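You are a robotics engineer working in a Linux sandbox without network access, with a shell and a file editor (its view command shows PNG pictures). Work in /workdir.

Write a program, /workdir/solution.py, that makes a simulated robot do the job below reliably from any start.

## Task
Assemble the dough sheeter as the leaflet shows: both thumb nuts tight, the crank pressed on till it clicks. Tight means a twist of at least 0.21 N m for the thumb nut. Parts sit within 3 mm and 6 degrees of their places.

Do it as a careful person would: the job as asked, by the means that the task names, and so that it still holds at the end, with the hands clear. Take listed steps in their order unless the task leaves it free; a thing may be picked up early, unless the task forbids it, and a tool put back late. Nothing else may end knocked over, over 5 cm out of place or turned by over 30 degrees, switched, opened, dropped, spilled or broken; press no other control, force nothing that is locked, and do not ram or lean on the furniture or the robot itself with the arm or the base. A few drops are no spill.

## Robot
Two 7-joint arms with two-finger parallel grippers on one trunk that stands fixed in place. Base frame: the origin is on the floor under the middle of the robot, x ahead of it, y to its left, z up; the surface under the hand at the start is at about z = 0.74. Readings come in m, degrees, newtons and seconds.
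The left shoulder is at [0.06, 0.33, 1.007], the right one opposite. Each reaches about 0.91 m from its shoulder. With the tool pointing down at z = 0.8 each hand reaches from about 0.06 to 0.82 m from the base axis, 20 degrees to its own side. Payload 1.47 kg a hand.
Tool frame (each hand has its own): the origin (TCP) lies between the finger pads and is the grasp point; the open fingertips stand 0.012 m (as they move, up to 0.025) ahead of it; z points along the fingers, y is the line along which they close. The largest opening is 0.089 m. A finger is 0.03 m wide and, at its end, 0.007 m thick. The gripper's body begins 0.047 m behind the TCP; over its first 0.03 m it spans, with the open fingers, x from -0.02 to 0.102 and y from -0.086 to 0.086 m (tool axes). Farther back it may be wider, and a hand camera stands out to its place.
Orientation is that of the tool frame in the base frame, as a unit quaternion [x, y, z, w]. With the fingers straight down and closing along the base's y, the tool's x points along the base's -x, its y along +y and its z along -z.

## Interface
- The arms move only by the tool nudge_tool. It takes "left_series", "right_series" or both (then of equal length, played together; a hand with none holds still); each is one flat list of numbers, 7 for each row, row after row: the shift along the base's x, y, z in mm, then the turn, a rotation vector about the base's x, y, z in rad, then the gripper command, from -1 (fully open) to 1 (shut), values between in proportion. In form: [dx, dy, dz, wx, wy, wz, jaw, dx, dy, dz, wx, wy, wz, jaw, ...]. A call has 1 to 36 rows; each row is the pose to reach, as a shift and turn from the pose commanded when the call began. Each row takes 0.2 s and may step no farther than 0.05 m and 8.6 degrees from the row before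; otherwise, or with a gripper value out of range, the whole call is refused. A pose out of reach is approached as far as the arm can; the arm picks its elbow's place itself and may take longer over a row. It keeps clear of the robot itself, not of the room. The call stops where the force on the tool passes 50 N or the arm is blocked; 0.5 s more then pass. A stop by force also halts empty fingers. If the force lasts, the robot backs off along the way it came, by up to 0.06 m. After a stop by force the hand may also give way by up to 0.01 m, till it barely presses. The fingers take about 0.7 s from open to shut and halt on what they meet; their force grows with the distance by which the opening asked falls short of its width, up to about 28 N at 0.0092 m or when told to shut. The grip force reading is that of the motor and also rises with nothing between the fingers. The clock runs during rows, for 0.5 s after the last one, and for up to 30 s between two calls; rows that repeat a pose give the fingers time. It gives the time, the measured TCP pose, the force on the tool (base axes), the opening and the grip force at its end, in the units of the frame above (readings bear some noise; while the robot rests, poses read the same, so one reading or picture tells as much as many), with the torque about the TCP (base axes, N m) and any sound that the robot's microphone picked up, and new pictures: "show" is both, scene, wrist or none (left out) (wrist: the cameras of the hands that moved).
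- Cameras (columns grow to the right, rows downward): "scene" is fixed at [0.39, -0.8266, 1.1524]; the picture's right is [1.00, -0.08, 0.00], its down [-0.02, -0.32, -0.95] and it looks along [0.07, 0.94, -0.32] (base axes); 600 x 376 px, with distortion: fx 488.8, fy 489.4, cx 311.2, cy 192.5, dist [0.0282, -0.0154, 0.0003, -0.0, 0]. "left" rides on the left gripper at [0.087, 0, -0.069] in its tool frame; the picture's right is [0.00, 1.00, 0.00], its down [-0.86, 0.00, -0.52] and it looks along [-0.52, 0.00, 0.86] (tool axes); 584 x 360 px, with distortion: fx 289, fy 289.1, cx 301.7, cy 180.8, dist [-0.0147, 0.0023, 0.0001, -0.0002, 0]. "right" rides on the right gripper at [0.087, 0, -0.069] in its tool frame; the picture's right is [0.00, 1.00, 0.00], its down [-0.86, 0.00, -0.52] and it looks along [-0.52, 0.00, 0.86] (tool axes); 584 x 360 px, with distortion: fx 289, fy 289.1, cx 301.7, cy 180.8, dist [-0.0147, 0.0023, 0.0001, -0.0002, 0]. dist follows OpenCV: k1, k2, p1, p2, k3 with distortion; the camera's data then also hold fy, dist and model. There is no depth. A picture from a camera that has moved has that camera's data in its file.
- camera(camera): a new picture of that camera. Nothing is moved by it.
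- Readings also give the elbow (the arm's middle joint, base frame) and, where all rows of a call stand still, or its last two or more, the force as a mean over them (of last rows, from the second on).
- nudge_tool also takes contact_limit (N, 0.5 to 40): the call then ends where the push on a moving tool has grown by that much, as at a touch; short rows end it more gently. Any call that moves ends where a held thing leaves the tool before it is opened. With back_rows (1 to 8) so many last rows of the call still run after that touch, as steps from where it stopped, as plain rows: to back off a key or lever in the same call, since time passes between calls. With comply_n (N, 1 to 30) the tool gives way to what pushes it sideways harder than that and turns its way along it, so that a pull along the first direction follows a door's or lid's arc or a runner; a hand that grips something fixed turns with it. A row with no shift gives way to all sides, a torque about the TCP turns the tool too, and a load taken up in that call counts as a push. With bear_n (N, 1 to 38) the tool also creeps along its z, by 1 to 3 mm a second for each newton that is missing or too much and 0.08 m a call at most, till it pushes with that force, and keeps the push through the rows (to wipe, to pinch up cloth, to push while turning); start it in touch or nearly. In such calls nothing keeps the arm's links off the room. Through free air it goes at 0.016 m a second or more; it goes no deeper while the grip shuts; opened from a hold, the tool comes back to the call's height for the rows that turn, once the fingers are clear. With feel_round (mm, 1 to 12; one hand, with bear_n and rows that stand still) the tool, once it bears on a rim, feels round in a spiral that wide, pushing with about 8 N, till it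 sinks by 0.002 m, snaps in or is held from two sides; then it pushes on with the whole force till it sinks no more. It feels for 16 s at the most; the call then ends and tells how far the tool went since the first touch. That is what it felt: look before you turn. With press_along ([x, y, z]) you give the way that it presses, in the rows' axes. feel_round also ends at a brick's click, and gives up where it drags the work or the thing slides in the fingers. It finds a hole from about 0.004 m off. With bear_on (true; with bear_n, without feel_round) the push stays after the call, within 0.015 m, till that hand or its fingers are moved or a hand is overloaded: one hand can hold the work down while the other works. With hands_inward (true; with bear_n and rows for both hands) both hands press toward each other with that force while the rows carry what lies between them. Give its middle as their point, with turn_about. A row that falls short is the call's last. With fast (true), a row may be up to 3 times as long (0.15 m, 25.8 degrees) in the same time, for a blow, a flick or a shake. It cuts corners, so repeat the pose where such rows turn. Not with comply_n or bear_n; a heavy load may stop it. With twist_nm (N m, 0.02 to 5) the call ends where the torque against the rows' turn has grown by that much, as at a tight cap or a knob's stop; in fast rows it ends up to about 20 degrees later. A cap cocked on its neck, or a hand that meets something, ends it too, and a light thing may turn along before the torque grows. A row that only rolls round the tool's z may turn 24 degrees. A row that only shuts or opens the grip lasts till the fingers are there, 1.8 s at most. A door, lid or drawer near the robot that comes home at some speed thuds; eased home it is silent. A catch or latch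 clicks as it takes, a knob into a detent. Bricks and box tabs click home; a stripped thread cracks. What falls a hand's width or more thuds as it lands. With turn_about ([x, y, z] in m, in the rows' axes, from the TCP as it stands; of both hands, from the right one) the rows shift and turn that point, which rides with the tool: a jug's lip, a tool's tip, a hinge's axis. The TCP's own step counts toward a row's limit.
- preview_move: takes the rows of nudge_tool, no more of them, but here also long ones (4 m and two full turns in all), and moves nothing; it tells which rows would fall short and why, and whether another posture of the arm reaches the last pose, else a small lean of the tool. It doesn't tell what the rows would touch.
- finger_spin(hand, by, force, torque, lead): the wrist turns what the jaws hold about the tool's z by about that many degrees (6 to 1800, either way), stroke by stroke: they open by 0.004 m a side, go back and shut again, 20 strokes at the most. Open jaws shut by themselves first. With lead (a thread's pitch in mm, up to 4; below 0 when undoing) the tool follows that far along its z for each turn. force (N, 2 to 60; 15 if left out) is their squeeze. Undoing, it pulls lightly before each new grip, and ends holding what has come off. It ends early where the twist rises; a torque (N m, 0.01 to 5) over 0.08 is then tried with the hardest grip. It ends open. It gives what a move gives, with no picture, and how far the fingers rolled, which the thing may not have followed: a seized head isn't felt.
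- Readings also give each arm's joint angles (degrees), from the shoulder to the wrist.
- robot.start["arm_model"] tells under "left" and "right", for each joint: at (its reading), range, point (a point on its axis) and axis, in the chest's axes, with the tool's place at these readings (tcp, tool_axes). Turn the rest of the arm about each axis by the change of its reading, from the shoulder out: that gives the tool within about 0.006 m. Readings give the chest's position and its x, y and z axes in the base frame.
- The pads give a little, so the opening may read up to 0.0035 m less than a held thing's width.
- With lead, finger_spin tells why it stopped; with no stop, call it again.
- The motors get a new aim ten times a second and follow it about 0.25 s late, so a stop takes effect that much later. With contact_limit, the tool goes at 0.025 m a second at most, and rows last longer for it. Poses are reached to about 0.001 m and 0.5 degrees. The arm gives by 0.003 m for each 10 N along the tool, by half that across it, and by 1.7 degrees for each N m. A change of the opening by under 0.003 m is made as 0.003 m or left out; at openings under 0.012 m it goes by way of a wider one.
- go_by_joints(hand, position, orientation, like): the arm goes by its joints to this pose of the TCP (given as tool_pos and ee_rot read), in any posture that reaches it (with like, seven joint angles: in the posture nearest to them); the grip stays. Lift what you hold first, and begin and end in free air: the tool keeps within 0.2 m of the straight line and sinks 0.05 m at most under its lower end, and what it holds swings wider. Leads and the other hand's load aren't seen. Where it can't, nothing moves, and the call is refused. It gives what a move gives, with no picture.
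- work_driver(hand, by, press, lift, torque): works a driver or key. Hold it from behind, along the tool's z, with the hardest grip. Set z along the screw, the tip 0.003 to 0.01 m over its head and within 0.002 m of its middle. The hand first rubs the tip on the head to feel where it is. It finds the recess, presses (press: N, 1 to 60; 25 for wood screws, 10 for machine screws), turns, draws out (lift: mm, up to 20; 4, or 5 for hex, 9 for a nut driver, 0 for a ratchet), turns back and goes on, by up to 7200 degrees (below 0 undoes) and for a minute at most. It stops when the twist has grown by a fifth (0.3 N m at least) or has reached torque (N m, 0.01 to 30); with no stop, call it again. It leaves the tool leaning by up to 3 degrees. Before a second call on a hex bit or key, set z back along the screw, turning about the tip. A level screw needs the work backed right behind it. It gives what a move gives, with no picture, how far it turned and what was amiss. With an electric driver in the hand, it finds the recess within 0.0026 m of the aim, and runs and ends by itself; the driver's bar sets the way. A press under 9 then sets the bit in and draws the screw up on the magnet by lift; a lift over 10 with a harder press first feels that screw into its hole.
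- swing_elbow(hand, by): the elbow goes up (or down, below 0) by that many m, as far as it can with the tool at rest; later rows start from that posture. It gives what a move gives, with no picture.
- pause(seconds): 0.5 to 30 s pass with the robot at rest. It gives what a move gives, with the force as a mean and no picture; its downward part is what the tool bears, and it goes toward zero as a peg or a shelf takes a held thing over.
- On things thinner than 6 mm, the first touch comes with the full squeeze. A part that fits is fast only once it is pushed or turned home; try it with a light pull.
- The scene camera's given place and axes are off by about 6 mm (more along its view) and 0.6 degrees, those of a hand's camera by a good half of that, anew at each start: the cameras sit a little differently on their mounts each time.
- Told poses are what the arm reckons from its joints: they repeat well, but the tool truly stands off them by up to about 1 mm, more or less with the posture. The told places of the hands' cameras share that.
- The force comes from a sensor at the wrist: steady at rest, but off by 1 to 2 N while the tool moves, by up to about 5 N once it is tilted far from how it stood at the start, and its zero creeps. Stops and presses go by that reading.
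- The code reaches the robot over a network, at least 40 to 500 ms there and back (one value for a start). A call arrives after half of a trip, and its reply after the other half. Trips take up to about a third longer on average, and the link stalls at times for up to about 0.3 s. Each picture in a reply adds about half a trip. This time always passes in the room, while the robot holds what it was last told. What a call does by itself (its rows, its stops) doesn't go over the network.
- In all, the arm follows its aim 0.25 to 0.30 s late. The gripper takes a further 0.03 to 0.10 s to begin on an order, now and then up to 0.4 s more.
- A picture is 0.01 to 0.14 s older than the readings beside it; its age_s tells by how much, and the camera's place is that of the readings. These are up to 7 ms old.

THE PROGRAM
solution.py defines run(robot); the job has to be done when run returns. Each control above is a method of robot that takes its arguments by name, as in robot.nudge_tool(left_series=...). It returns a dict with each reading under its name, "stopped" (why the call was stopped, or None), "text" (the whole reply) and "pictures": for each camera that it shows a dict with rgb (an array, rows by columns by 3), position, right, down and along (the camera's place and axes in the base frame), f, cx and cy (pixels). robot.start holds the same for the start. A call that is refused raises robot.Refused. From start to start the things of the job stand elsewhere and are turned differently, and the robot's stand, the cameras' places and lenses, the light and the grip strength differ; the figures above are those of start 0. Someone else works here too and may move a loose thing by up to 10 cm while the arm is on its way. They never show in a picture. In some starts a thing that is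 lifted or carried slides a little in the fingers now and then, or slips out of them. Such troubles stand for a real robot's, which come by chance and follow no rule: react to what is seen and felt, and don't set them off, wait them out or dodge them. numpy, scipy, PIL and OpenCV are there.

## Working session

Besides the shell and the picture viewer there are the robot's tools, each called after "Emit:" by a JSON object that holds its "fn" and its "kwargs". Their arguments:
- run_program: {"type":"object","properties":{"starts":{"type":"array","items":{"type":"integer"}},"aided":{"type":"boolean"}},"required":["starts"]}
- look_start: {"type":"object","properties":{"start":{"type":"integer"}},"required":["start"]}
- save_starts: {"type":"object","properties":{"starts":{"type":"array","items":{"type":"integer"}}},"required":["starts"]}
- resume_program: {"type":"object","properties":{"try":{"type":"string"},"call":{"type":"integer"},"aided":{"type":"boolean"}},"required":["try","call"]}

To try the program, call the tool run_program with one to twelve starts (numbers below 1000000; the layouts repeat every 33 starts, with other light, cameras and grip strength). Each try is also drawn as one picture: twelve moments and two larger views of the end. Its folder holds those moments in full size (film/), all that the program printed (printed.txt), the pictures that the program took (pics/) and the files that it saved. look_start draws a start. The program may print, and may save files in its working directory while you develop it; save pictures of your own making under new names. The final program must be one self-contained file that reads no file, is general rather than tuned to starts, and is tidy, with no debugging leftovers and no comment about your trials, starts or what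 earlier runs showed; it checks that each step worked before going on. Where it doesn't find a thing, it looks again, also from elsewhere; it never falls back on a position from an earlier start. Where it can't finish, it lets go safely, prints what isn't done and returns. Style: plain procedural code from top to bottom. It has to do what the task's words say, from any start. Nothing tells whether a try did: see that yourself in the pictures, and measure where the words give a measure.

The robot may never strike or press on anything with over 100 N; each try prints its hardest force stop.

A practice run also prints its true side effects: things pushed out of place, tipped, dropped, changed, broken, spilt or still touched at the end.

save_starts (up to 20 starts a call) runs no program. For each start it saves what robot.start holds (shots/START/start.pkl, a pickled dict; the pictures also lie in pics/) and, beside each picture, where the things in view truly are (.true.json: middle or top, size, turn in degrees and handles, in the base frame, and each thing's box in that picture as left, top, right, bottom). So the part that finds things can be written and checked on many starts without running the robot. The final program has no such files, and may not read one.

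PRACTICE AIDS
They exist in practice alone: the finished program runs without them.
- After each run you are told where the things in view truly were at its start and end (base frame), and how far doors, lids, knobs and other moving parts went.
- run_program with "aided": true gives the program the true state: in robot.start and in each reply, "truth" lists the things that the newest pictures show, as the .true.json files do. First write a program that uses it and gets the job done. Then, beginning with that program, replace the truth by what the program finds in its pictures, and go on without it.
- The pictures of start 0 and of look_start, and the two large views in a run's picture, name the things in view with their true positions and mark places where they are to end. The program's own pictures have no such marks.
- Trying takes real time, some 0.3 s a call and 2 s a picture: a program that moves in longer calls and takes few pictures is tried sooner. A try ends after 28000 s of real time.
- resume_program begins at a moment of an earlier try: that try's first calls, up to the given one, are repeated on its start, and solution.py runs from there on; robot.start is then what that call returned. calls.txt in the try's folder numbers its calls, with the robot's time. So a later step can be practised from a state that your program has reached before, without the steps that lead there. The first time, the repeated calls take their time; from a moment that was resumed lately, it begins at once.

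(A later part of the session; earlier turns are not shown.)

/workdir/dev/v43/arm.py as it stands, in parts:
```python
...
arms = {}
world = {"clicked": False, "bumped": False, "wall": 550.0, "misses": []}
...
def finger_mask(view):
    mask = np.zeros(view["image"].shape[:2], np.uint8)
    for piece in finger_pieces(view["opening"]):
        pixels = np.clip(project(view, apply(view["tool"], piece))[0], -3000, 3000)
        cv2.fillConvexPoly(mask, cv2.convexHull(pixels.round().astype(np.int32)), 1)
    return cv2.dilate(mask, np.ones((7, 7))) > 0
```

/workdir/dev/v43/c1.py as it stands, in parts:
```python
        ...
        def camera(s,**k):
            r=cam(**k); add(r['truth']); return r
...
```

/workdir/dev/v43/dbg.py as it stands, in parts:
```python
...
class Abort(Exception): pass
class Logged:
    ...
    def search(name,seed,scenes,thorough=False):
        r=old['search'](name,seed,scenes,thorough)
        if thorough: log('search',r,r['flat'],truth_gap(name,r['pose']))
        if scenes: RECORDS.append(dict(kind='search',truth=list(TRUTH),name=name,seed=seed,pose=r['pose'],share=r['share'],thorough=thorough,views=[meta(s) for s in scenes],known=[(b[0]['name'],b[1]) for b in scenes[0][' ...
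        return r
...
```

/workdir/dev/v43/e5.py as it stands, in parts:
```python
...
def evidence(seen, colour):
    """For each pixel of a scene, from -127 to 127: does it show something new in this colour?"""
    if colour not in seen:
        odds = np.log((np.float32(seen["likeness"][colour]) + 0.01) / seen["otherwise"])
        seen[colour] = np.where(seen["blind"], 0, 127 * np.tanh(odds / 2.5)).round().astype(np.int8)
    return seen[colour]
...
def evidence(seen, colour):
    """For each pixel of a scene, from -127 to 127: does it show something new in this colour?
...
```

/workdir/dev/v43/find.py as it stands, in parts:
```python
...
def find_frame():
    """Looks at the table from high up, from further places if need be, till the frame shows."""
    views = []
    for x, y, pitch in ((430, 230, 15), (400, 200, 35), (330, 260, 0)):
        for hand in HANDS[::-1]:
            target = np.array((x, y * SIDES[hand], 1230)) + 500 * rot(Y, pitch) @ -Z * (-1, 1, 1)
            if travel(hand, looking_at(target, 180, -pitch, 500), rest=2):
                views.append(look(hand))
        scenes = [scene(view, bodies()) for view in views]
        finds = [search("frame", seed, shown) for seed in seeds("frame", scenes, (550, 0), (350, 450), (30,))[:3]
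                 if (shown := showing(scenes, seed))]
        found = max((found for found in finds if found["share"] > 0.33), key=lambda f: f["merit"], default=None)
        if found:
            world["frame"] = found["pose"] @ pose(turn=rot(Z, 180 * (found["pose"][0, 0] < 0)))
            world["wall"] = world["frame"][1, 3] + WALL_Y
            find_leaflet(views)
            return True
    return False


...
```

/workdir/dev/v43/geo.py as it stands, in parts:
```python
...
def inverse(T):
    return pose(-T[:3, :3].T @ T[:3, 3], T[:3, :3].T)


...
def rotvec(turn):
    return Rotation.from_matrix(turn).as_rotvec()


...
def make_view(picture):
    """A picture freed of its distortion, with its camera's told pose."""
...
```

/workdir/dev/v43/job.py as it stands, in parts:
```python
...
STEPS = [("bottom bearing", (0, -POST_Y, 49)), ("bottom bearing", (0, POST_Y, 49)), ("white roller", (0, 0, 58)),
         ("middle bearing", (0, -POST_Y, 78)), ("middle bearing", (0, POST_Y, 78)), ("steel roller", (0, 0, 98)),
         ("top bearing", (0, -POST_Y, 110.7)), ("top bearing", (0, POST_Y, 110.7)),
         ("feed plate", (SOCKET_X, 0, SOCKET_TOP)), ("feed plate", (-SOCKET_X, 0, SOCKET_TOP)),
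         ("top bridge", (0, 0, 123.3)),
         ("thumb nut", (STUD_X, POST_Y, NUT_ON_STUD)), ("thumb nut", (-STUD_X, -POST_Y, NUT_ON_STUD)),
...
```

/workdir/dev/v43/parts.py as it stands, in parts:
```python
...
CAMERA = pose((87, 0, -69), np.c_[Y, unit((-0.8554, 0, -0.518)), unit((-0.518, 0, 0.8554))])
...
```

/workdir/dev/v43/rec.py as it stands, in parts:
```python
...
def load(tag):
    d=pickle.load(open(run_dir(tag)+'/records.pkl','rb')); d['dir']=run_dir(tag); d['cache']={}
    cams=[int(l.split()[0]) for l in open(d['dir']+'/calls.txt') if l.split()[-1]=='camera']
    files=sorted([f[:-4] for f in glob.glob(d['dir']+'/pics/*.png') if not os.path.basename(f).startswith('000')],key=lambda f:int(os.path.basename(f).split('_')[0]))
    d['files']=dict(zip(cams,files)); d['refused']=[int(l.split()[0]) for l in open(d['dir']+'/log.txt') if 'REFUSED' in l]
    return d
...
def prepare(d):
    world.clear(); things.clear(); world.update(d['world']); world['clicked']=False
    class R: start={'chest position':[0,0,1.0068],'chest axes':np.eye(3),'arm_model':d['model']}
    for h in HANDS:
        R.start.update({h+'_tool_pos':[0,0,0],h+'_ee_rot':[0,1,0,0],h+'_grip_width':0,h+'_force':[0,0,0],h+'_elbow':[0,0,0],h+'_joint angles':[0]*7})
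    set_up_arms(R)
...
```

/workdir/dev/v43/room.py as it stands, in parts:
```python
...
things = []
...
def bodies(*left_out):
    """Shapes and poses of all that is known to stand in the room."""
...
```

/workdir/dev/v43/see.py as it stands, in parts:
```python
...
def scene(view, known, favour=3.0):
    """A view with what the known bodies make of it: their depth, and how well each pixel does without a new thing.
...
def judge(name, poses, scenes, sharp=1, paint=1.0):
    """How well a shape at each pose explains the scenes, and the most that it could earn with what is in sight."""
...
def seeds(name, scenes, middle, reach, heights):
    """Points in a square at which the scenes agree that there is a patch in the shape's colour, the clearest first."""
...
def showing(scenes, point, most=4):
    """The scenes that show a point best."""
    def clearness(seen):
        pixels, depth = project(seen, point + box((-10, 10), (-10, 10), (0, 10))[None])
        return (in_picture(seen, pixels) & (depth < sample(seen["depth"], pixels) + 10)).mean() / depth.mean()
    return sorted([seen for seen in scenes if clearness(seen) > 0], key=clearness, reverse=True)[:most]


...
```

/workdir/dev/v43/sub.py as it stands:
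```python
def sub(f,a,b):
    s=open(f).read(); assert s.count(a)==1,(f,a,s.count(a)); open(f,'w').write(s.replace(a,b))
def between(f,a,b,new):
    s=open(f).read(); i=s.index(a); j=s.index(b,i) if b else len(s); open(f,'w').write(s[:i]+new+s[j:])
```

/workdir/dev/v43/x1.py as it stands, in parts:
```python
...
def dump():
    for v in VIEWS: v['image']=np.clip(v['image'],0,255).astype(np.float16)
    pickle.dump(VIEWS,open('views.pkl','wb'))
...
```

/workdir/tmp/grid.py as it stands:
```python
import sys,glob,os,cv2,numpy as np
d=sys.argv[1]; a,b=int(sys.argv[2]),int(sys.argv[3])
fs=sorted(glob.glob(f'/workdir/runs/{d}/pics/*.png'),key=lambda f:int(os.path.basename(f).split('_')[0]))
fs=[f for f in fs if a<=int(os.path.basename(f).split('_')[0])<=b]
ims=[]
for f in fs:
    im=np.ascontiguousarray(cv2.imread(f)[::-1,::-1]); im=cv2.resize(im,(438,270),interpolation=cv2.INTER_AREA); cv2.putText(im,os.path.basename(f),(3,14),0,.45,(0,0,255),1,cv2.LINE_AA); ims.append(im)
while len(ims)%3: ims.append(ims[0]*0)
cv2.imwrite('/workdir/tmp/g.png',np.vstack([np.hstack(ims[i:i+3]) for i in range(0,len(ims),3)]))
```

View /workdir/runs/043_start1030/film.png

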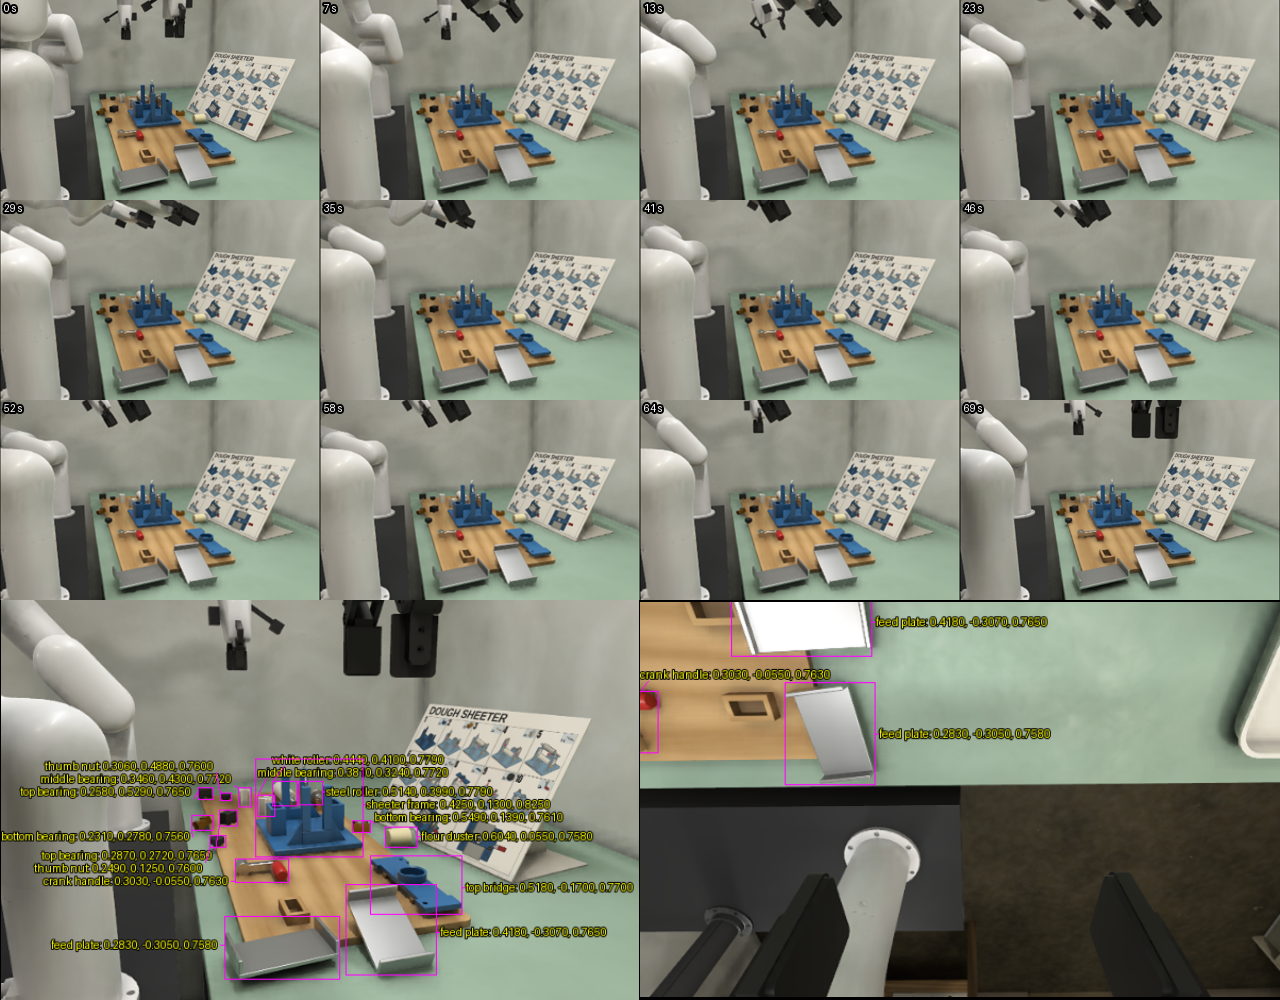

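```bash
cd /workdir; cat runs/043_start1030/printed.txt; cat runs/043_start1030/calls.txt | tr '\n' ';'; python3 tmp/grid.py 043_start1030 1 100; ls runs/043_start1030/pics
```

```text
Not done: bottom bearing, bottom bearing, white roller, middle bearing, middle bearing, steel roller, top bearing, top bearing, feed plate, feed plate, top bridge, thumb nut, thumb nut, crank handle, flour duster
1 0.2 s preview_move;2 6.5 s nudge_tool;3 8.2 s nudge_tool;4 8.3 s camera;5 8.7 s preview_move;6 10.8 s nudge_tool;7 13.2 s nudge_tool;8 15.9 s nudge_tool;9 18.1 s nudge_tool;10 18.2 s camera;11 23.2 s swing_elbow;12 23.4 s preview_move;13 25.5 s nudge_tool;14 25.7 s camera;15 26.9 s swing_elbow;16 27.1 s preview_move;17 28.9 s nudge_tool;18 30.1 s nudge_tool;19 30.2 s camera;20 32.6 s swing_elbow;21 32.9 s preview_move;22 35.2 s nudge_tool;23 35.3 s camera;24 37.1 s swing_elbow;25 37.3 s preview_move;26 38.4 s nudge_tool;27 39.5 s nudge_tool;28 40.8 s go_by_joints;29 41.9 s nudge_tool;30 43.0 s nudge_tool;31 44.1 s nudge_tool;32 45.1 s go_by_joints;33 46.2 s nudge_tool;34 47.3 s nudge_tool;35 48.4 s nudge_tool;36 49.5 s go_by_joints;37 50.6 s nudge_tool;38 51.8 s nudge_tool;39 51.9 s camera;40 54.1 s swing_elbow;41 54.3 s preview_move;42 55.4 s nudge_tool;43 56.6 s go_by_joints;44 57.7 s nudge_tool;45 58.8 s nudge_tool;46 60.0 s nudge_tool;47 61.2 s go_by_joints;48 62.4 s nudge_tool;49 63.9 s nudge_tool;50 64.9 s nudge_tool;51 65.1 s preview_move;52 67.8 s nudge_tool;53 68.8 s nudge_tool;000_left.json
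000_left.png
000_right.json
000_right.png
000_scene.json
000_scene.png
005_right.json
005_right.png
012_left.json
012_left.png
017_right.json
017_right.png
023_left.json
023_left.png
028_right.json
028_right.png
047_left.json
047_left.png
```

View /workdir/tmp/g.png

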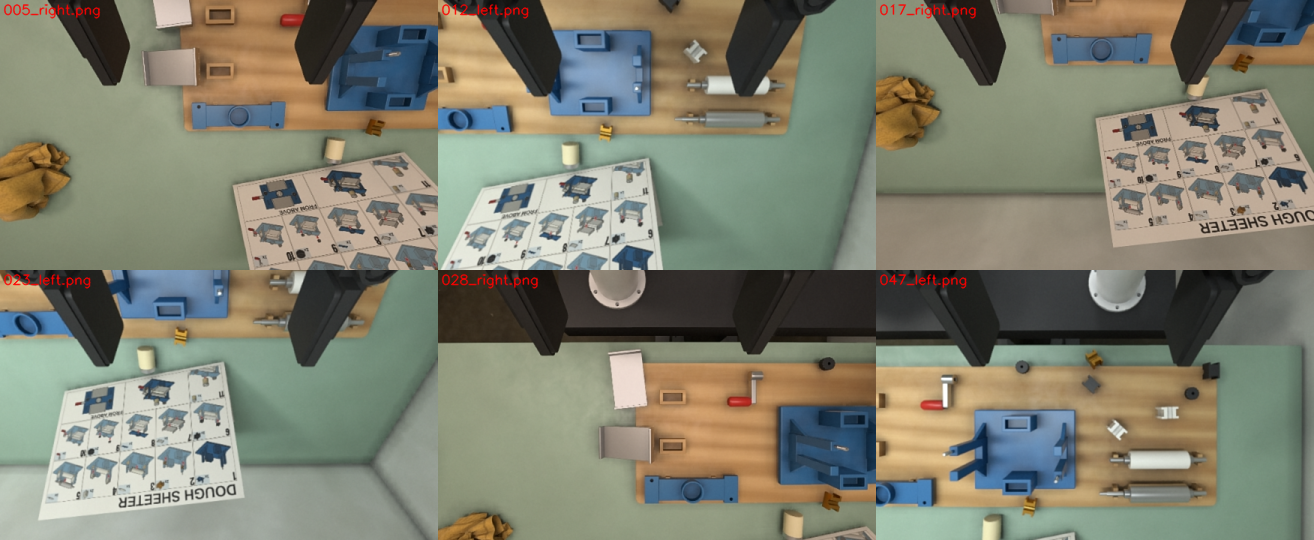

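```bash
cd /workdir; cat > dev/off.py <<'EOF'
from rec import *
def fresh():
    d=load('42_502'); prepare(d); world.clear(); world.update({"clicked": False, "bumped": False, "wall": 550.0, "misses": []}); things.clear()
def pic(run,n,opening=89):
    f=glob.glob(f'/workdir/runs/{run}/pics/{n:03d}_[lr]*.png')[0][:-4]
    p=json.load(open(f+'.json')); p['rgb']=cv2.imread(f+'.png')[:,:,::-1]
    v=make_view(p); v.update(hand=f.split('_')[-1],tool=v['eye']@inverse(CAMERA),told=v['eye'],opening=opening,call=n); v['covered']=finger_mask(v); return v
EOF
cat > tmp/t1.py <<'EOF'
import sys; sys.path.insert(0,'/workdir/dev')
from off import *
np.set_printoptions(precision=2,suppress=True)
fresh()
views=[]
for pair in ((5,12),(17,23),(28,47)):
    views+=[pic('043_start1030',n) for n in pair]
    scenes=[scene(v,bodies()) for v in views]
    print({k:v for k,v in world.items() if isinstance(k,tuple)})
    for seed in seeds("frame", scenes, (550, 0), (350, 450), (30,))[:3]:
        sh=showing(scenes,seed); r=search('frame',seed,sh)
        print(seed,r['pose'][:3,3],np.degrees(rotvec(r['pose'][:3,:3])),round(r['share'],2),round(r['merit']),[ (s['call'],*np.round(judge('frame',r['pose'][None],[s])).ravel()) for s in sh])
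ims=[cv2.applyColorMap((evidence(s,'blue').astype(int)+128).astype(np.uint8),cv2.COLORMAP_JET)[::-1,::-1] for s in scenes]
cv2.imwrite('/workdir/tmp/g.png',cv2.resize(np.vstack([np.hstack(ims[:3]),np.hstack(ims[3:])]),None,fx=.6,fy=.6,interpolation=cv2.INTER_AREA))
EOF
export OMP_NUM_THREADS=1 OPENBLAS_NUM_THREADS=1; python3 tmp/t1.py
```

```text
{('wood', 'right'): array([-0.49, -0.03,  4.86], dtype=float32), ('wood', 'left'): array([-0.37,  0.03,  5.  ], dtype=float32)}
[424. 130. 785.] [425.2  128.38 751.5 ] [ -0.13  -0.   176.06] 0.3 4863 [(12, np.float64(2499.0), np.float64(4135.0)), (5, np.float64(2364.0), np.float64(4039.0))]
{('wood', 'right'): array([-0.47, -0.04,  4.85], dtype=float32), ('wood', 'left'): array([-0.37,  0.03,  4.99], dtype=float32)}
[428. 130. 785.] [423.45 127.54 752.61] [ -0.1    0.04 177.16] 0.31 6872 [(12, np.float64(2509.0), np.float64(4179.0)), (5, np.float64(2392.0), np.float64(4027.0)), (23, np.float64(1492.0), np.float64(2290.0)), (17, np.float64(479.0), np.float64(1044.0))]
{('wood', 'right'): array([-0.49, -0.03,  4.92], dtype=float32), ('wood', 'left'): array([-0.37,  0.03,  5.04], dtype=float32)}
[424. 126. 785.] [424.13 127.23 751.88] [ -0.03  -0.01 176.63] 0.29 10419 [(12, np.float64(2532.0), np.float64(4156.0)), (5, np.float64(2333.0), np.float64(4015.0)), (47, np.float64(2735.0), np.float64(5440.0)), (28, np.float64(2819.0), np.float64(4411.0))]
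```

View /workdir/tmp/g.png

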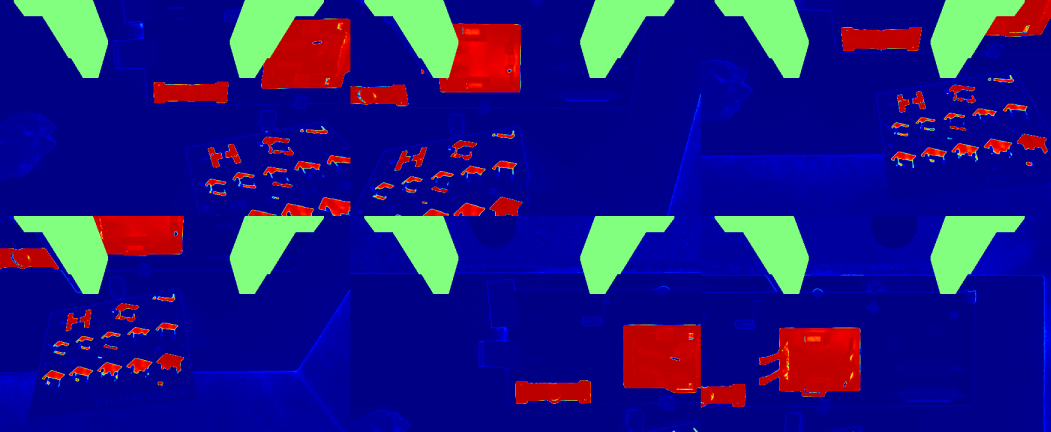

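```bash
cd /workdir; nproc; cat > tmp/t2.py <<'EOF'
import sys; sys.path.insert(0,'/workdir/dev')
from off import *
from multiprocessing import Pool
np.set_printoptions(precision=1,suppress=True)
def err(T):
    x,y,z=T[:3,3]; yaw=(np.degrees(np.arctan2(T[1,0],T[0,0]))+90)%180-90
    return np.array([(x-425+25)%50-25,(y-30+25)%50-25,z-752,yaw])
def one(run):
    fresh()
    fs=sorted(glob.glob(f'/workdir/runs/{run}/pics/*_[lr]*.png'),key=lambda f:int(os.path.basename(f).split('_')[0]))
    ns=[int(os.path.basename(f).split('_')[0]) for f in fs if not os.path.basename(f).startswith('000')][:2]
    if len(ns)<2: return
    views=[pic(run,n) for n in ns]
    if min(v['eye'][2,3] for v in views)<1200: return
    scenes=[scene(v,bodies()) for v in views]; out=[]
    for seed in seeds("frame", scenes, (550, 0), (350, 450), (30,))[:3]:
        sh=showing(scenes,seed)
        if not sh: continue
        rs=[search('frame',seed,sh)]+[search('frame',seed,[s]) for s in sh]
        out.append([(r['share'],r['merit'],*err(r['pose'])) for r in rs])
    return run,out
runs=[os.path.basename(r) for r in sorted(glob.glob('/workdir/runs/0[2-4]*')) if int(os.path.basename(r)[:3])>=26]
seen={}; 
for r in runs: seen[r.split('_')[1]]=r
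res=[r for r in Pool(4).map(one,list(seen.values())) if r]
pickle.dump(res,open('/workdir/tmp/t2.pkl','wb'))
print(len(res))
J=np.array([o[0][0] for r,o in res]); S=np.array([max(o[0][1:],key=lambda t:t[1]) for r,o in res]); 
np.set_printoptions(precision=2,suppress=True)
print('joint share',np.sort(J[:,0])[:12],np.median(J[:,0]),'err max',abs(J[:,2:]).max(axis=0),'rms',J[:,2:].std(axis=0))
print('single share',np.sort(S[:,0])[:12],np.median(S[:,0]),'err max',abs(S[:,2:]).max(axis=0),'rms',S[:,2:].std(axis=0))
A=np.array([t for r,o in res for t in o[0][1:]]); print('all singles',np.sort(A[:,0])[:12],abs(A[:,2:]).max(axis=0))
F=[(r,np.round(t,2)) for r,o in res for k in o[1:] for t in k]; print('other seeds',len(F)); [print(f) for f in sorted(F,key=lambda f:-f[1][0])[:6]]
EOF
export OMP_NUM_THREADS=1 OPENBLAS_NUM_THREADS=1; time python3 tmp/t2.py
```

```text
2
76
joint share [0.24 0.27 0.29 0.3  0.31 0.32 0.34 0.34 0.38 0.39 0.39 0.4 ] 0.4735751550809487 err max [6.19 9.82 3.02 3.  ] rms [2.65 2.88 1.22 0.74]
single share [0.57 0.58 0.61 0.62 0.62 0.64 0.66 0.66 0.66 0.66 0.67 0.67] 0.7067146054765332 err max [7.44 7.79 3.55 0.69] rms [3.05 2.55 1.53 0.22]
all singles [0.48 0.52 0.52 0.53 0.57 0.57 0.57 0.57 0.58 0.58 0.58 0.6 ] [ 8.66 10.11  4.19  0.69]
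other seeds 7
('032_start423', array([  0.15, 227.31,  20.1 ,  -6.33,   0.1 , -52.38]))
('032_start423', array([  0.12, 232.55,   8.4 ,  -5.71,  -0.02, -87.25]))
('032_start423', array([  0.09, 122.36,   1.75,  -2.88,   0.  ,  89.4 ]))
('041_start1013', array([   -0.31, -1118.78,   -23.15,    12.92,    -0.03,   -73.73]))
('039_start617', array([   -0.32, -1129.42,    18.51,     3.54,     0.06,   -76.72]))
('041_start1013', array([   -0.32, -1203.01,   -17.97,   -24.94,    -0.02,   -81.98]))
real	0m37.374s
user	1m11.768s
sys	0m0.683s
```

View /workdir/runs/043_start1009/film.png

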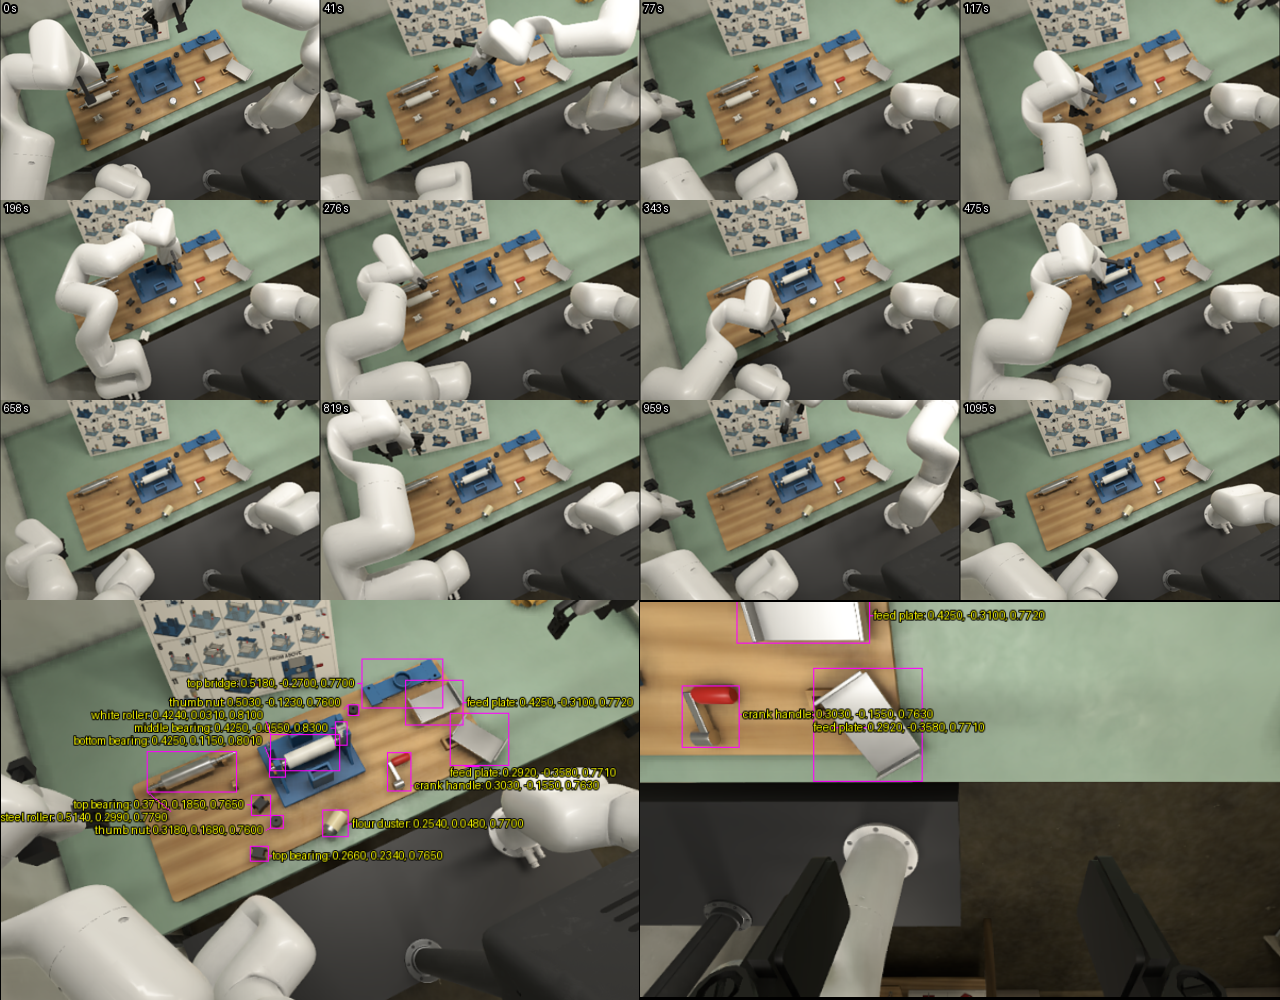

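```bash
cd /workdir/dev; python3 - <<'EOF'
from sub import *
sub('find.py','''        finds = [search("frame", seed, shown) for seed in seeds("frame", scenes, (550, 0), (350, 450), (30,))[:3]
                 if (shown := showing(scenes, seed))]
''','''        finds = [search("frame", seed, [seen]) for seed in seeds("frame", scenes, (550, 0), (350, 450), (30,))[:3]
                 for seen in showing(scenes, seed)]
''')
sub('find.py','''    """Looks at the table from high up, from further places if need be, till the frame shows."""
''','''    """Looks at the table from high up, from further places if need be, till the frame shows.

    Each picture is searched by itself, since the cameras don't agree with each other before they are calibrated.
    """
''')
EOF
cd ..; awk '$2>325 && $2<500' runs/043_start1009/calls.txt | sed 's/nudge_tool/N/;s/preview_move/P/;s/ s / /' | tr '\n' ';'; ls runs/043_start1009/pics | grep png | tr '\n' ' '
```

```text
183 325.7 N;184 327.1 N;185 328.4 N;186 328.5 camera;187 340.6 P;188 341.8 N;189 342.9 N;190 343.9 N;191 345.0 N;192 346.1 N;193 347.4 N;194 349.0 N;195 351.1 N;196 352.3 N;197 352.5 P;198 358.8 N;199 361.3 N;200 361.4 camera;201 362.8 N;202 365.0 N;203 366.5 N;204 367.7 N;205 372.5 N;206 373.8 swing_elbow;207 376.2 N;208 377.8 N;209 382.3 N;210 384.3 swing_elbow;211 386.1 N;212 387.1 N;213 391.3 go_by_joints;214 394.0 N;215 396.2 N;216 396.3 camera;217 396.8 P;218 400.8 N;219 402.9 N;220 403.0 camera;221 404.5 P;222 409.9 N;223 412.8 N;224 414.8 N;225 414.9 camera;226 418.9 P;227 421.8 N;228 421.9 camera;229 422.3 P;230 427.7 N;231 427.9 camera;232 429.5 P;233 432.4 N;234 432.6 camera;235 432.9 P;236 435.6 N;237 435.7 camera;238 436.1 P;239 439.4 N;240 439.5 camera;241 440.9 swing_elbow;242 441.0 P;243 443.7 N;244 443.8 camera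;245 445.8 P;246 450.6 N;247 451.0 P;248 453.8 N;249 454.9 N;250 456.3 N;251 456.4 camera;252 456.8 P;253 459.6 N;254 459.8 camera;255 460.1 P;256 462.0 N;257 463.2 N;258 463.3 camera;259 463.7 P;260 466.8 N;261 469.0 N;262 469.8 N;263 470.0 camera;264 473.1 P;265 474.8 N;266 476.4 N;267 476.5 camera;268 476.9 P;269 480.1 N;270 481.8 N;271 483.0 N;272 483.1 camera;273 483.5 P;274 487.2 N;275 487.3 camera;276 488.7 P;277 491.3 N;278 492.6 N;279 493.6 N;280 494.4 N;281 494.7 P;282 499.5 N;000_left.png 000_right.png 000_scene.png 005_right.png 018_left.png 031_right.png 035_right.png 040_right.png 044_right.png 047_right.png 051_right.png 055_right.png 066_left.png 072_left.png 078_left.png 082_left.png 085_left.png 091_left.png 096_left.png 102_left.png 107_left.png 112_left.png 121_left.png 124_left.png 135_left.png 141_left.png 146_left.png 150_left.png 160_left.png 162_left.png 174_left.png 177_left.png 181_left.png 186_left.png 196_left.png 198_left.png 208_left.png 212_left.png 219_left.png 235_right.png 253_right.png 258_right.png 263_right.png 266_right.png 270_right.png 273_right.png 276_right.png 279_right.png 283_right.png 291_left.png 294_left.png 298_left.png 303_left.png 308_left.png 313_left.png 316_left.png 326_right.png 330_right.png 334_right.png 337_right.png 341_right.png 345_right.png 348_right.png 351_right.png 354_right.png 357_right.png 366_left.png 371_left.png 374_left.png 378_left.png 382_left.png 386_left.png 390_left.png 395_left.png 399_left.png 404_left.png 413_left.png 415_left.png 425_left.png 430_left.png 436_left.png 441_left.png 445_left.png 450_left.png 455_left.png 460_left.png 464_left.png 468_left.png 474_left.png 479_left.png 485_left.png 489_left.png 493_left.png 498_left.png 501_left.png 505_left.png 508_left.png 515_left.png 518_left.png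 521_left.png 524_left.png 529_left.png 533_left.png 542_left.png 545_left.png 548_left.png 558_right.png 561_right.png 565_right.png 568_right.png 572_right.png 576_right.png 580_right.png 588_left.png 593_left.png 599_left.png 603_left.png 607_left.png 610_left.png 614_left.png 618_left.png 622_left.png 625_left.png 632_right.png 636_right.png 639_right.png 642_right.png 645_right.png 649_right.png 652_right.png 656_right.png 659_right.png 662_right.png 666_right.png 670_right.png 673_right.png 676_right.png 680_right.png 683_right.png 686_right.png 689_right.png 696_left.png 699_left.png 702_left.png 705_left.png 708_left.png 712_left.png 715_left.png 720_left.png 724_left.png 728_left.png 732_left.png 
```

```bash
cd /workdir; python3 tmp/grid.py 043_start1009 200 266; for n in 208 212 219 235 253; do python3 -c "
import json,glob;p=json.load(open(glob.glob('runs/043_start1009/pics/${n}_*.json')[0]));print($n,p['position'],p['along'],p['right'])"; done
```

```text
208 [0.4264, -0.1399, 0.9802] [0.0009, 0.7056, -0.7087] [-1.0, -0.0033, -0.0045]
212 [0.2665, 0.0693, 0.8861] [-0.3508, 0.6086, -0.7118] [-0.8666, -0.4989, 0.0006]
219 [0.1517, 0.1971, 0.9342] [0.2531, -0.0644, -0.9653] [0.2567, 0.9665, 0.0029]
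235 [0.3104, 0.0884, 0.8276] [-0.661, 0.5735, -0.4838] [-0.6548, -0.7557, -0.0011]
253 [0.3943, -0.0043, 0.946] [-0.1229, -0.4902, -0.863] [0.966, -0.2584, 0.0092]
```

View /workdir/tmp/g.png

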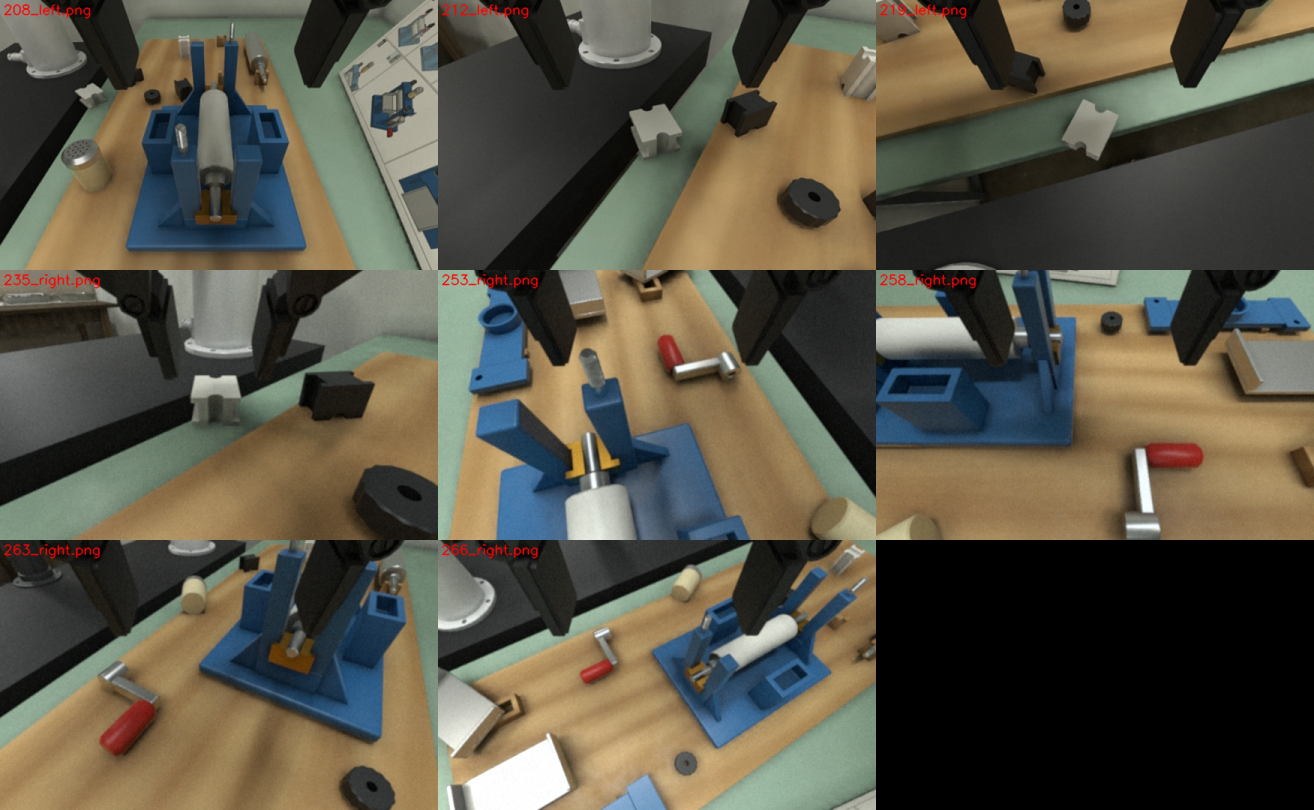

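```bash
cd /workdir/dev; cp find.py /tmp/find_new.py; cp v43/find.py find.py; cat > inj.py <<'EOF'
STEPS[:]=STEPS[:4]
_play=play
def play(hand,path,**o):
    r=_play(hand,path,**o)
    a=arms[hand]
    if a['held'] and a['held']['name']=='middle bearing':
        log('  play',len(path),o,a['tool'],'w',a['opening'],'F',a['force'],a['joints'])
        if len([1 for _ in SHOTS])<8: SHOTS.append(1); world['robot'].camera(camera='scene'); world['robot'].camera(camera=hand)
    return r
SHOTS=[]
def hunt(name): raise Abort()
EOF
./mk.sh dbg inj; cp /tmp/find_new.py find.py; sed -n '/^# The hand, in tool/,$p' parts.py
```

```text
2383 /workdir/solution.py
# The hand, in tool axes
# ----------------------------------------------------------------------------------------------------------------

OPEN, PAD_HALF, PAD_LENGTH = 89.0, 15.5, 38.0
CAMERA = pose((87, 0, -69), np.c_[Y, unit((-0.8554, 0, -0.518)), unit((-0.518, 0, 0.8554))])
DOWN = np.diag([-1.0, 1.0, -1.0])


def fingertip(opening):
    """How far the fingertips stand ahead of the TCP."""
    return 55 * np.sqrt(1 - (0.6448 - (OPEN - opening) / 110) ** 2) - 30


def finger_pieces(opening):
    y, knuckle, tip, pieces = opening / 2, 54 + 0.38 * opening, fingertip(opening), []
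    for side in (-1, 1):
        pieces.append(box((-PAD_HALF, PAD_HALF), (y * side, (y + 7) * side), (tip - PAD_LENGTH, tip)))
        pieces.append(box((-9, 9), ((y + 6) * side, (y + 13) * side), (tip - 40, tip - 10)))
        pieces.append(np.array([(x, b * side, c) for x in (-14, 14) for b, c in (
            (y + 2, tip - 38), (y + 17, tip - 38), (y + 17, tip - 50), (28, -72), (13, -72))]))
        pieces.append(np.array([(x, b * side, c) for x in (-8, 8) for b, c in (
            (y + 15, tip - 39), (knuckle, tip - 62), (knuckle, tip - 80), (40, -88), (y + 10, tip - 50))]))
    return pieces


BODY_PIECES = [
    np.vstack([rectangle(22, 45, -47), rectangle(33, 50, -90), rectangle(38, 48, -155)]),
    box((-58, -30), (-17, 17), (-120, -82)),
    np.array([(x, y, z) for y in (-13, 13) for x, z in ((98, -65), (112, -85), (90, -99), (72, -78))]),
    np.array([(x, y, z) for y in (-6, 6) for x, z in ((80, -84), (86, -95), (35, -114), (35, -128))]),
    lathe([(42, -155), (52, -170), (55, -295)], sides=10),
]


@functools.cache
def finger_points(opening):
    pieces = finger_pieces(opening)
    return np.vstack([skin(pieces[0::4], 3.5), skin([p for k, p in enumerate(pieces) if k % 4], 6.0)])


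BODY_POINTS = np.vstack([skin(BODY_PIECES[:-1], 9.0), skin(BODY_PIECES[-1:], 18.0)])
# The room that the wrist may take up, on whichever side of the hand it lies.
WRIST_POINTS = skin([lathe([(125, -205), (125, -290)], sides=12)], 25.0)
HAND_OUTLINE = np.vstack([*finger_pieces(OPEN), *BODY_PIECES])
HAND_OUTLINE = HAND_OUTLINE[ConvexHull(HAND_OUTLINE).vertices]
```

Emit:
{"fn": "run_program", "kwargs": {"starts": [1009], "aided": true}}

```text
start 1009: the program ran to its end; ended at 704 s after 402 calls; force stops 0; side effects: none; picture: runs/044_start1009/film.png
truly, at the start (base frame, m): bottom bearing middle [0.569, 0.179, 0.755], turned 92.0 degrees; bottom bearing middle [0.288, 0.442, 0.761], turned -19.0 degrees; middle bearing middle [0.359, 0.347, 0.772], turned 6.0 degrees; middle bearing middle [0.199, 0.187, 0.751], turned -53.0 degrees; top bearing middle [0.266, 0.234, 0.765], turned 145.0 degrees; top bearing middle [0.371, 0.185, 0.765], turned 24.0 degrees; white roller middle [0.444, 0.31, 0.779], turned 0.0 degrees; steel roller middle [0.514, 0.299, 0.779], turned 0.0 degrees; feed plate middle [0.425, -0.31, 0.772], turned -90.0 degrees; feed plate middle [0.292, -0.358, 0.771], turned 30.0 degrees; top bridge middle [0.518, -0.27, 0.77], turned -90.0 degrees; flour duster middle [0.279, 0.007, 0.78], turned 84.0 degrees; thumb nut middle [0.318, 0.168, 0.76], turned -83.0 degrees; thumb nut middle [0.503, -0.123, 0.76], turned -38.0 degrees; crank handle middle [0.303, -0.155, 0.763], turned 0.0 degrees; sheeter frame middle [0.425, 0.03, 0.825], turned -90.0 degrees
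truly, at the end (base frame, m): bottom bearing middle [0.425, -0.055, 0.801], turned 90.0 degrees; bottom bearing middle [0.425, 0.115, 0.801], turned -90.0 degrees; middle bearing middle [0.359, 0.347, 0.772], turned 6.0 degrees; middle bearing middle [0.425, -0.055, 0.83], turned 90.0 degrees; top bearing middle [0.266, 0.234, 0.765], turned 145.0 degrees; top bearing middle [0.371, 0.185, 0.765], turned 24.0 degrees; white roller middle [0.425, 0.029, 0.81], turned -180.0 degrees; steel roller middle [0.514, 0.299, 0.779], turned 0.0 degrees; feed plate middle [0.425, -0.31, 0.772], turned -90.0 degrees; feed plate middle [0.292, -0.358, 0.771], turned 30.0 degrees; top bridge middle [0.518, -0.27, 0.77], turned -90.0 degrees; flour duster middle [0.279, 0.007, 0.78], turned 84.0 degrees; thumb nut middle [0.318, 0.168, 0.76], turned -83.0 degrees; thumb nut middle [0.503, -0.123, 0.76], turned -38.0 degrees; crank handle middle [0.303, -0.155, 0.763], turned 0.0 degrees
```

```bash
cd /workdir; sed -n '/install: middle/,$p' runs/044_start1009/log.txt | cut -c1-250 | grep -v "refind frame" | head -70
```

```text
 314  566 install: middle bearing <0.0 -85.0 78.0|0 0 0>
 314  566  inspect: middle bearing<-225.3 156.6 -1.0|44 -99 -99>s0.46
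 323  579   search middle bearing<-225.3 157.4 -0.5|-84 -39 39>s0.51 True err[-0.0 -0.3 1.1]t90
 323  579   refind middle bearing (318, 323) [-0.1 0.9 0.6 0.1 0.6 1.8] 0.42 err[-0.1 -0.2 1.1]t90
 323  579  =inspect True
 323  579  plan middle bearing<-225.3 157.4 -0.5|-84 -39 39>s0.51 <0.0 -85.0 78.0|0 0 0> -> (right c9.3 grip(w34 c1.5 tip[0.0 -1.2 2.2] z[0.0 -0.9 -0.5]) tool<-214.4 148.1 19.4|-154 57 41> spot=<0.0 -220.0 20.0|0 -0 180>)
 323  579  pick_up: right middle bearing<-225.3 157.4 -0.5|-84 -39 39>s0.51 <-225.3 157.4 -0.5|84 39 39> grip(w34 c1.5 tip[0.0 -1.2 2.2] z[0.0 -0.9 -0.5])
 331  596   >> swing_elbow  right at [-95.2 -510.3 337.3] F [0.1 -0.5 0.2] w 88.90
 335  605   refind middle bearing (335) [1.4 -1.3 0.3 0.2 0.4 -1.3] 0.46 err[1.3 -1.6 1.3]t90
 338  610   jaws right 0 -> 33.80 F [0.4 -0.6 1.3]
 338  610   lift_off: right
 339  611      play 2 {} <-213.1 145.7 33.5|-153 59 42> w 33.80 F [0.4 -0.2 0.9] [27.0 30.6 40.1 123.4 23.6 27.0 82.8]
 342  617      play 17 {} <-135.0 146.4 62.2|-153 59 42> w 33.80 F [0.3 -0.4 1.1] [22.8 32.1 37.2 113.2 18.8 38.3 82.0]
 344  617   =lift_off True
 344  617  =pick_up True
 344  617  set_down: right <0.0 -220.0 20.0|0 -0 180>
 346  623     play 27 {} <-0.5 -240.6 104.4|-91 -90 -53> w 33.80 F [-0.1 0.1 1.1] [-26.7 7.5 16.1 142.2 63.9 68.0 -146.8]
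 349  626     play 4 {} <-0.8 -240.7 65.0|-91 -90 -52> w 33.80 F [-0.1 0.0 1.4] [-26.0 14.6 16.0 141.4 65.2 63.8 -151.9]
 352  626   refind middle bearing (352) [-0.1 0.2 -0.3 0.8 0.1 0.2] 0.64 err[0.0 0.0 1.9]t179
 353  628     play 1 {} <-0.6 -239.6 56.9|-92 -91 -52> w 33.80 F [-0.2 0.0 1.3] [-25.5 15.5 16.2 141.3 65.5 62.1 -152.4]
 356  631   >>  TOUCH right at [0.9 -239.8 36.2] F [-0.1 0.2 2.6] w 33.80
 356  631     play 7 {} <-0.1 -239.8 36.1|-92 -91 -52> w 33.80 F [-0.1 0.2 2.6] [-25.1 19.6 16.0 140.3 66.3 60.1 -155.1]
 359  632   jaws right 42.00 -> 42.10 F [0.0 0.1 1.8]
 361  634  =set_down True
 361  634  inspect: middle bearing<-0.1 -219.5 21.0|0 -0 180>s0.00
 367  645   search middle bearing<0.0 -219.3 19.7|-180 0 0>s0.50 True err[-0.1 -0.1 0.4]t180
 367  645   refind middle bearing (364, 367) [0.1 0.2 -1.3 -0.1 -0.1 -0.1] 0.49 err[-0.1 -0.1 0.4]t180
 367  645  =inspect True
 367  645  plan middle bearing<0.0 -219.3 19.7|-180 0 0>s0.50 <0.0 -85.0 78.0|0 0 0> -> (left c0.9 grip(w23 c0.2 tip[0.0 0.0 -10.0] z[0.0 0.0 -1.0]) tool<0.0 -219.3 34.6|-180 0 0> spot=None)
 367  645  pick_up: left middle bearing<0.0 -219.3 19.7|-180 0 0>s0.50 <0.0 -219.3 19.7|0 -0 180> grip(w23 c0.2 tip[0.0 0.0 -10.0] z[0.0 0.0 -1.0])
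 370  655   >> swing_elbow  left at [-94.9 435.3 336.8] F [0.9 0.7 0.0] w 88.90
 376  666   refind middle bearing (376) [0.6 0.6 0.4 0.1 -0.1 0.5] 0.54 err[0.5 0.5 0.8]t180
 379  671   jaws left 0 -> 22.70 F [0.9 0.7 0.0]
 379  671   lift_off: left
 380  673      play 3 {} <0.4 -218.6 64.7|-180 -0 -0> w 22.70 F [0.9 0.7 -0.4] [32.4 45.6 31.0 82.4 -25.6 59.1 69.4]
 382  673   =lift_off True
 382  673  =pick_up True
 382  673  put_in: left <0.0 -85.0 78.0|0 0 0>
 382  673   choose_goal left <0.0 -85.0 78.0|0 0 0> -> (<0.0 -85.0 78.0|0 0 180>, 12.36)
 384  676     play 12 {} <-0.9 -85.1 193.3|-180 -0 0> w 22.70 F [1.0 0.8 -0.1] [11.6 15.7 38.8 104.5 -10.9 63.7 54.6]
 387  676   refind middle bearing (387) [0.0 0.3 -2.3 0.0 0.8 0.3] 0.42 err[0.8 0.6 1.5]t179
 388  680     play 6 {} <-0.3 -84.5 170.6|180 -1 1> w 22.70 F [0.9 0.8 -0.2] [11.7 16.3 38.2 107.9 -12.1 59.0 54.8]
 389  680   refind middle bearing (389) [-0.1 -0.0 -0.1 0.0 -0.1 0.1] 0.44 err[0.6 0.2 0.7]t180
 389  680   line_up left <0.0 -85.0 78.0|0 0 0> -> (<-0.5 -85.2 96.3|180 -1 1>, 12.36)
 390  682     play 2 {} <-1.0 -85.1 169.5|180 -1 1> w 22.70 F [0.6 0.8 -0.2] [11.9 16.5 38.2 107.9 -12.3 58.9 55.0]
 391  687     play 21 {} <-0.0 -84.9 108.4|180 -1 1> w 22.70 F [0.9 0.8 -0.3] [13.8 21.7 35.6 112.0 -16.6 50.5 57.9]
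 391  687  =put_in True
 391  687  release: left
 392  688   jaws left 31.00 -> 30.20 F [0.9 0.7 0.0]
 394  690  =release None
 394  690  make_fast: middle bearing<0.5 -84.7 90.9|-0 0 180>s0.00 <0.0 -85.0 78.0|0 0 0>
 399  697   refind middle bearing (399) [0.0 0.2 0.1 -0.2 0.1 -0.4] 0.48 err[0.2 0.7 0.8]t180
 399  697   see_in_seat left middle bearing<0.0 -84.8 78.1|-0 0 -0>s0.00 <0.0 -85.0 78.0|0 0 0> -> <0.0 -84.8 78.1|-0 0 -0>
 399  697  =make_fast True
 399  697 =install True
 402  704 END real 560.96 cpu 117.14 MB 433
```

```bash
cd /workdir; cat > solution.py <<'EOF'
def run(robot):
    print(robot.start["text"][:1500])
    robot.camera(camera="scene"); robot.camera(camera="right")
    for t in robot.start.get("truth",[]):
        if t["name"] in ("middle bearing","flour duster"): print(t["name"],t["centre"])
EOF
```

```text
(no output)
```

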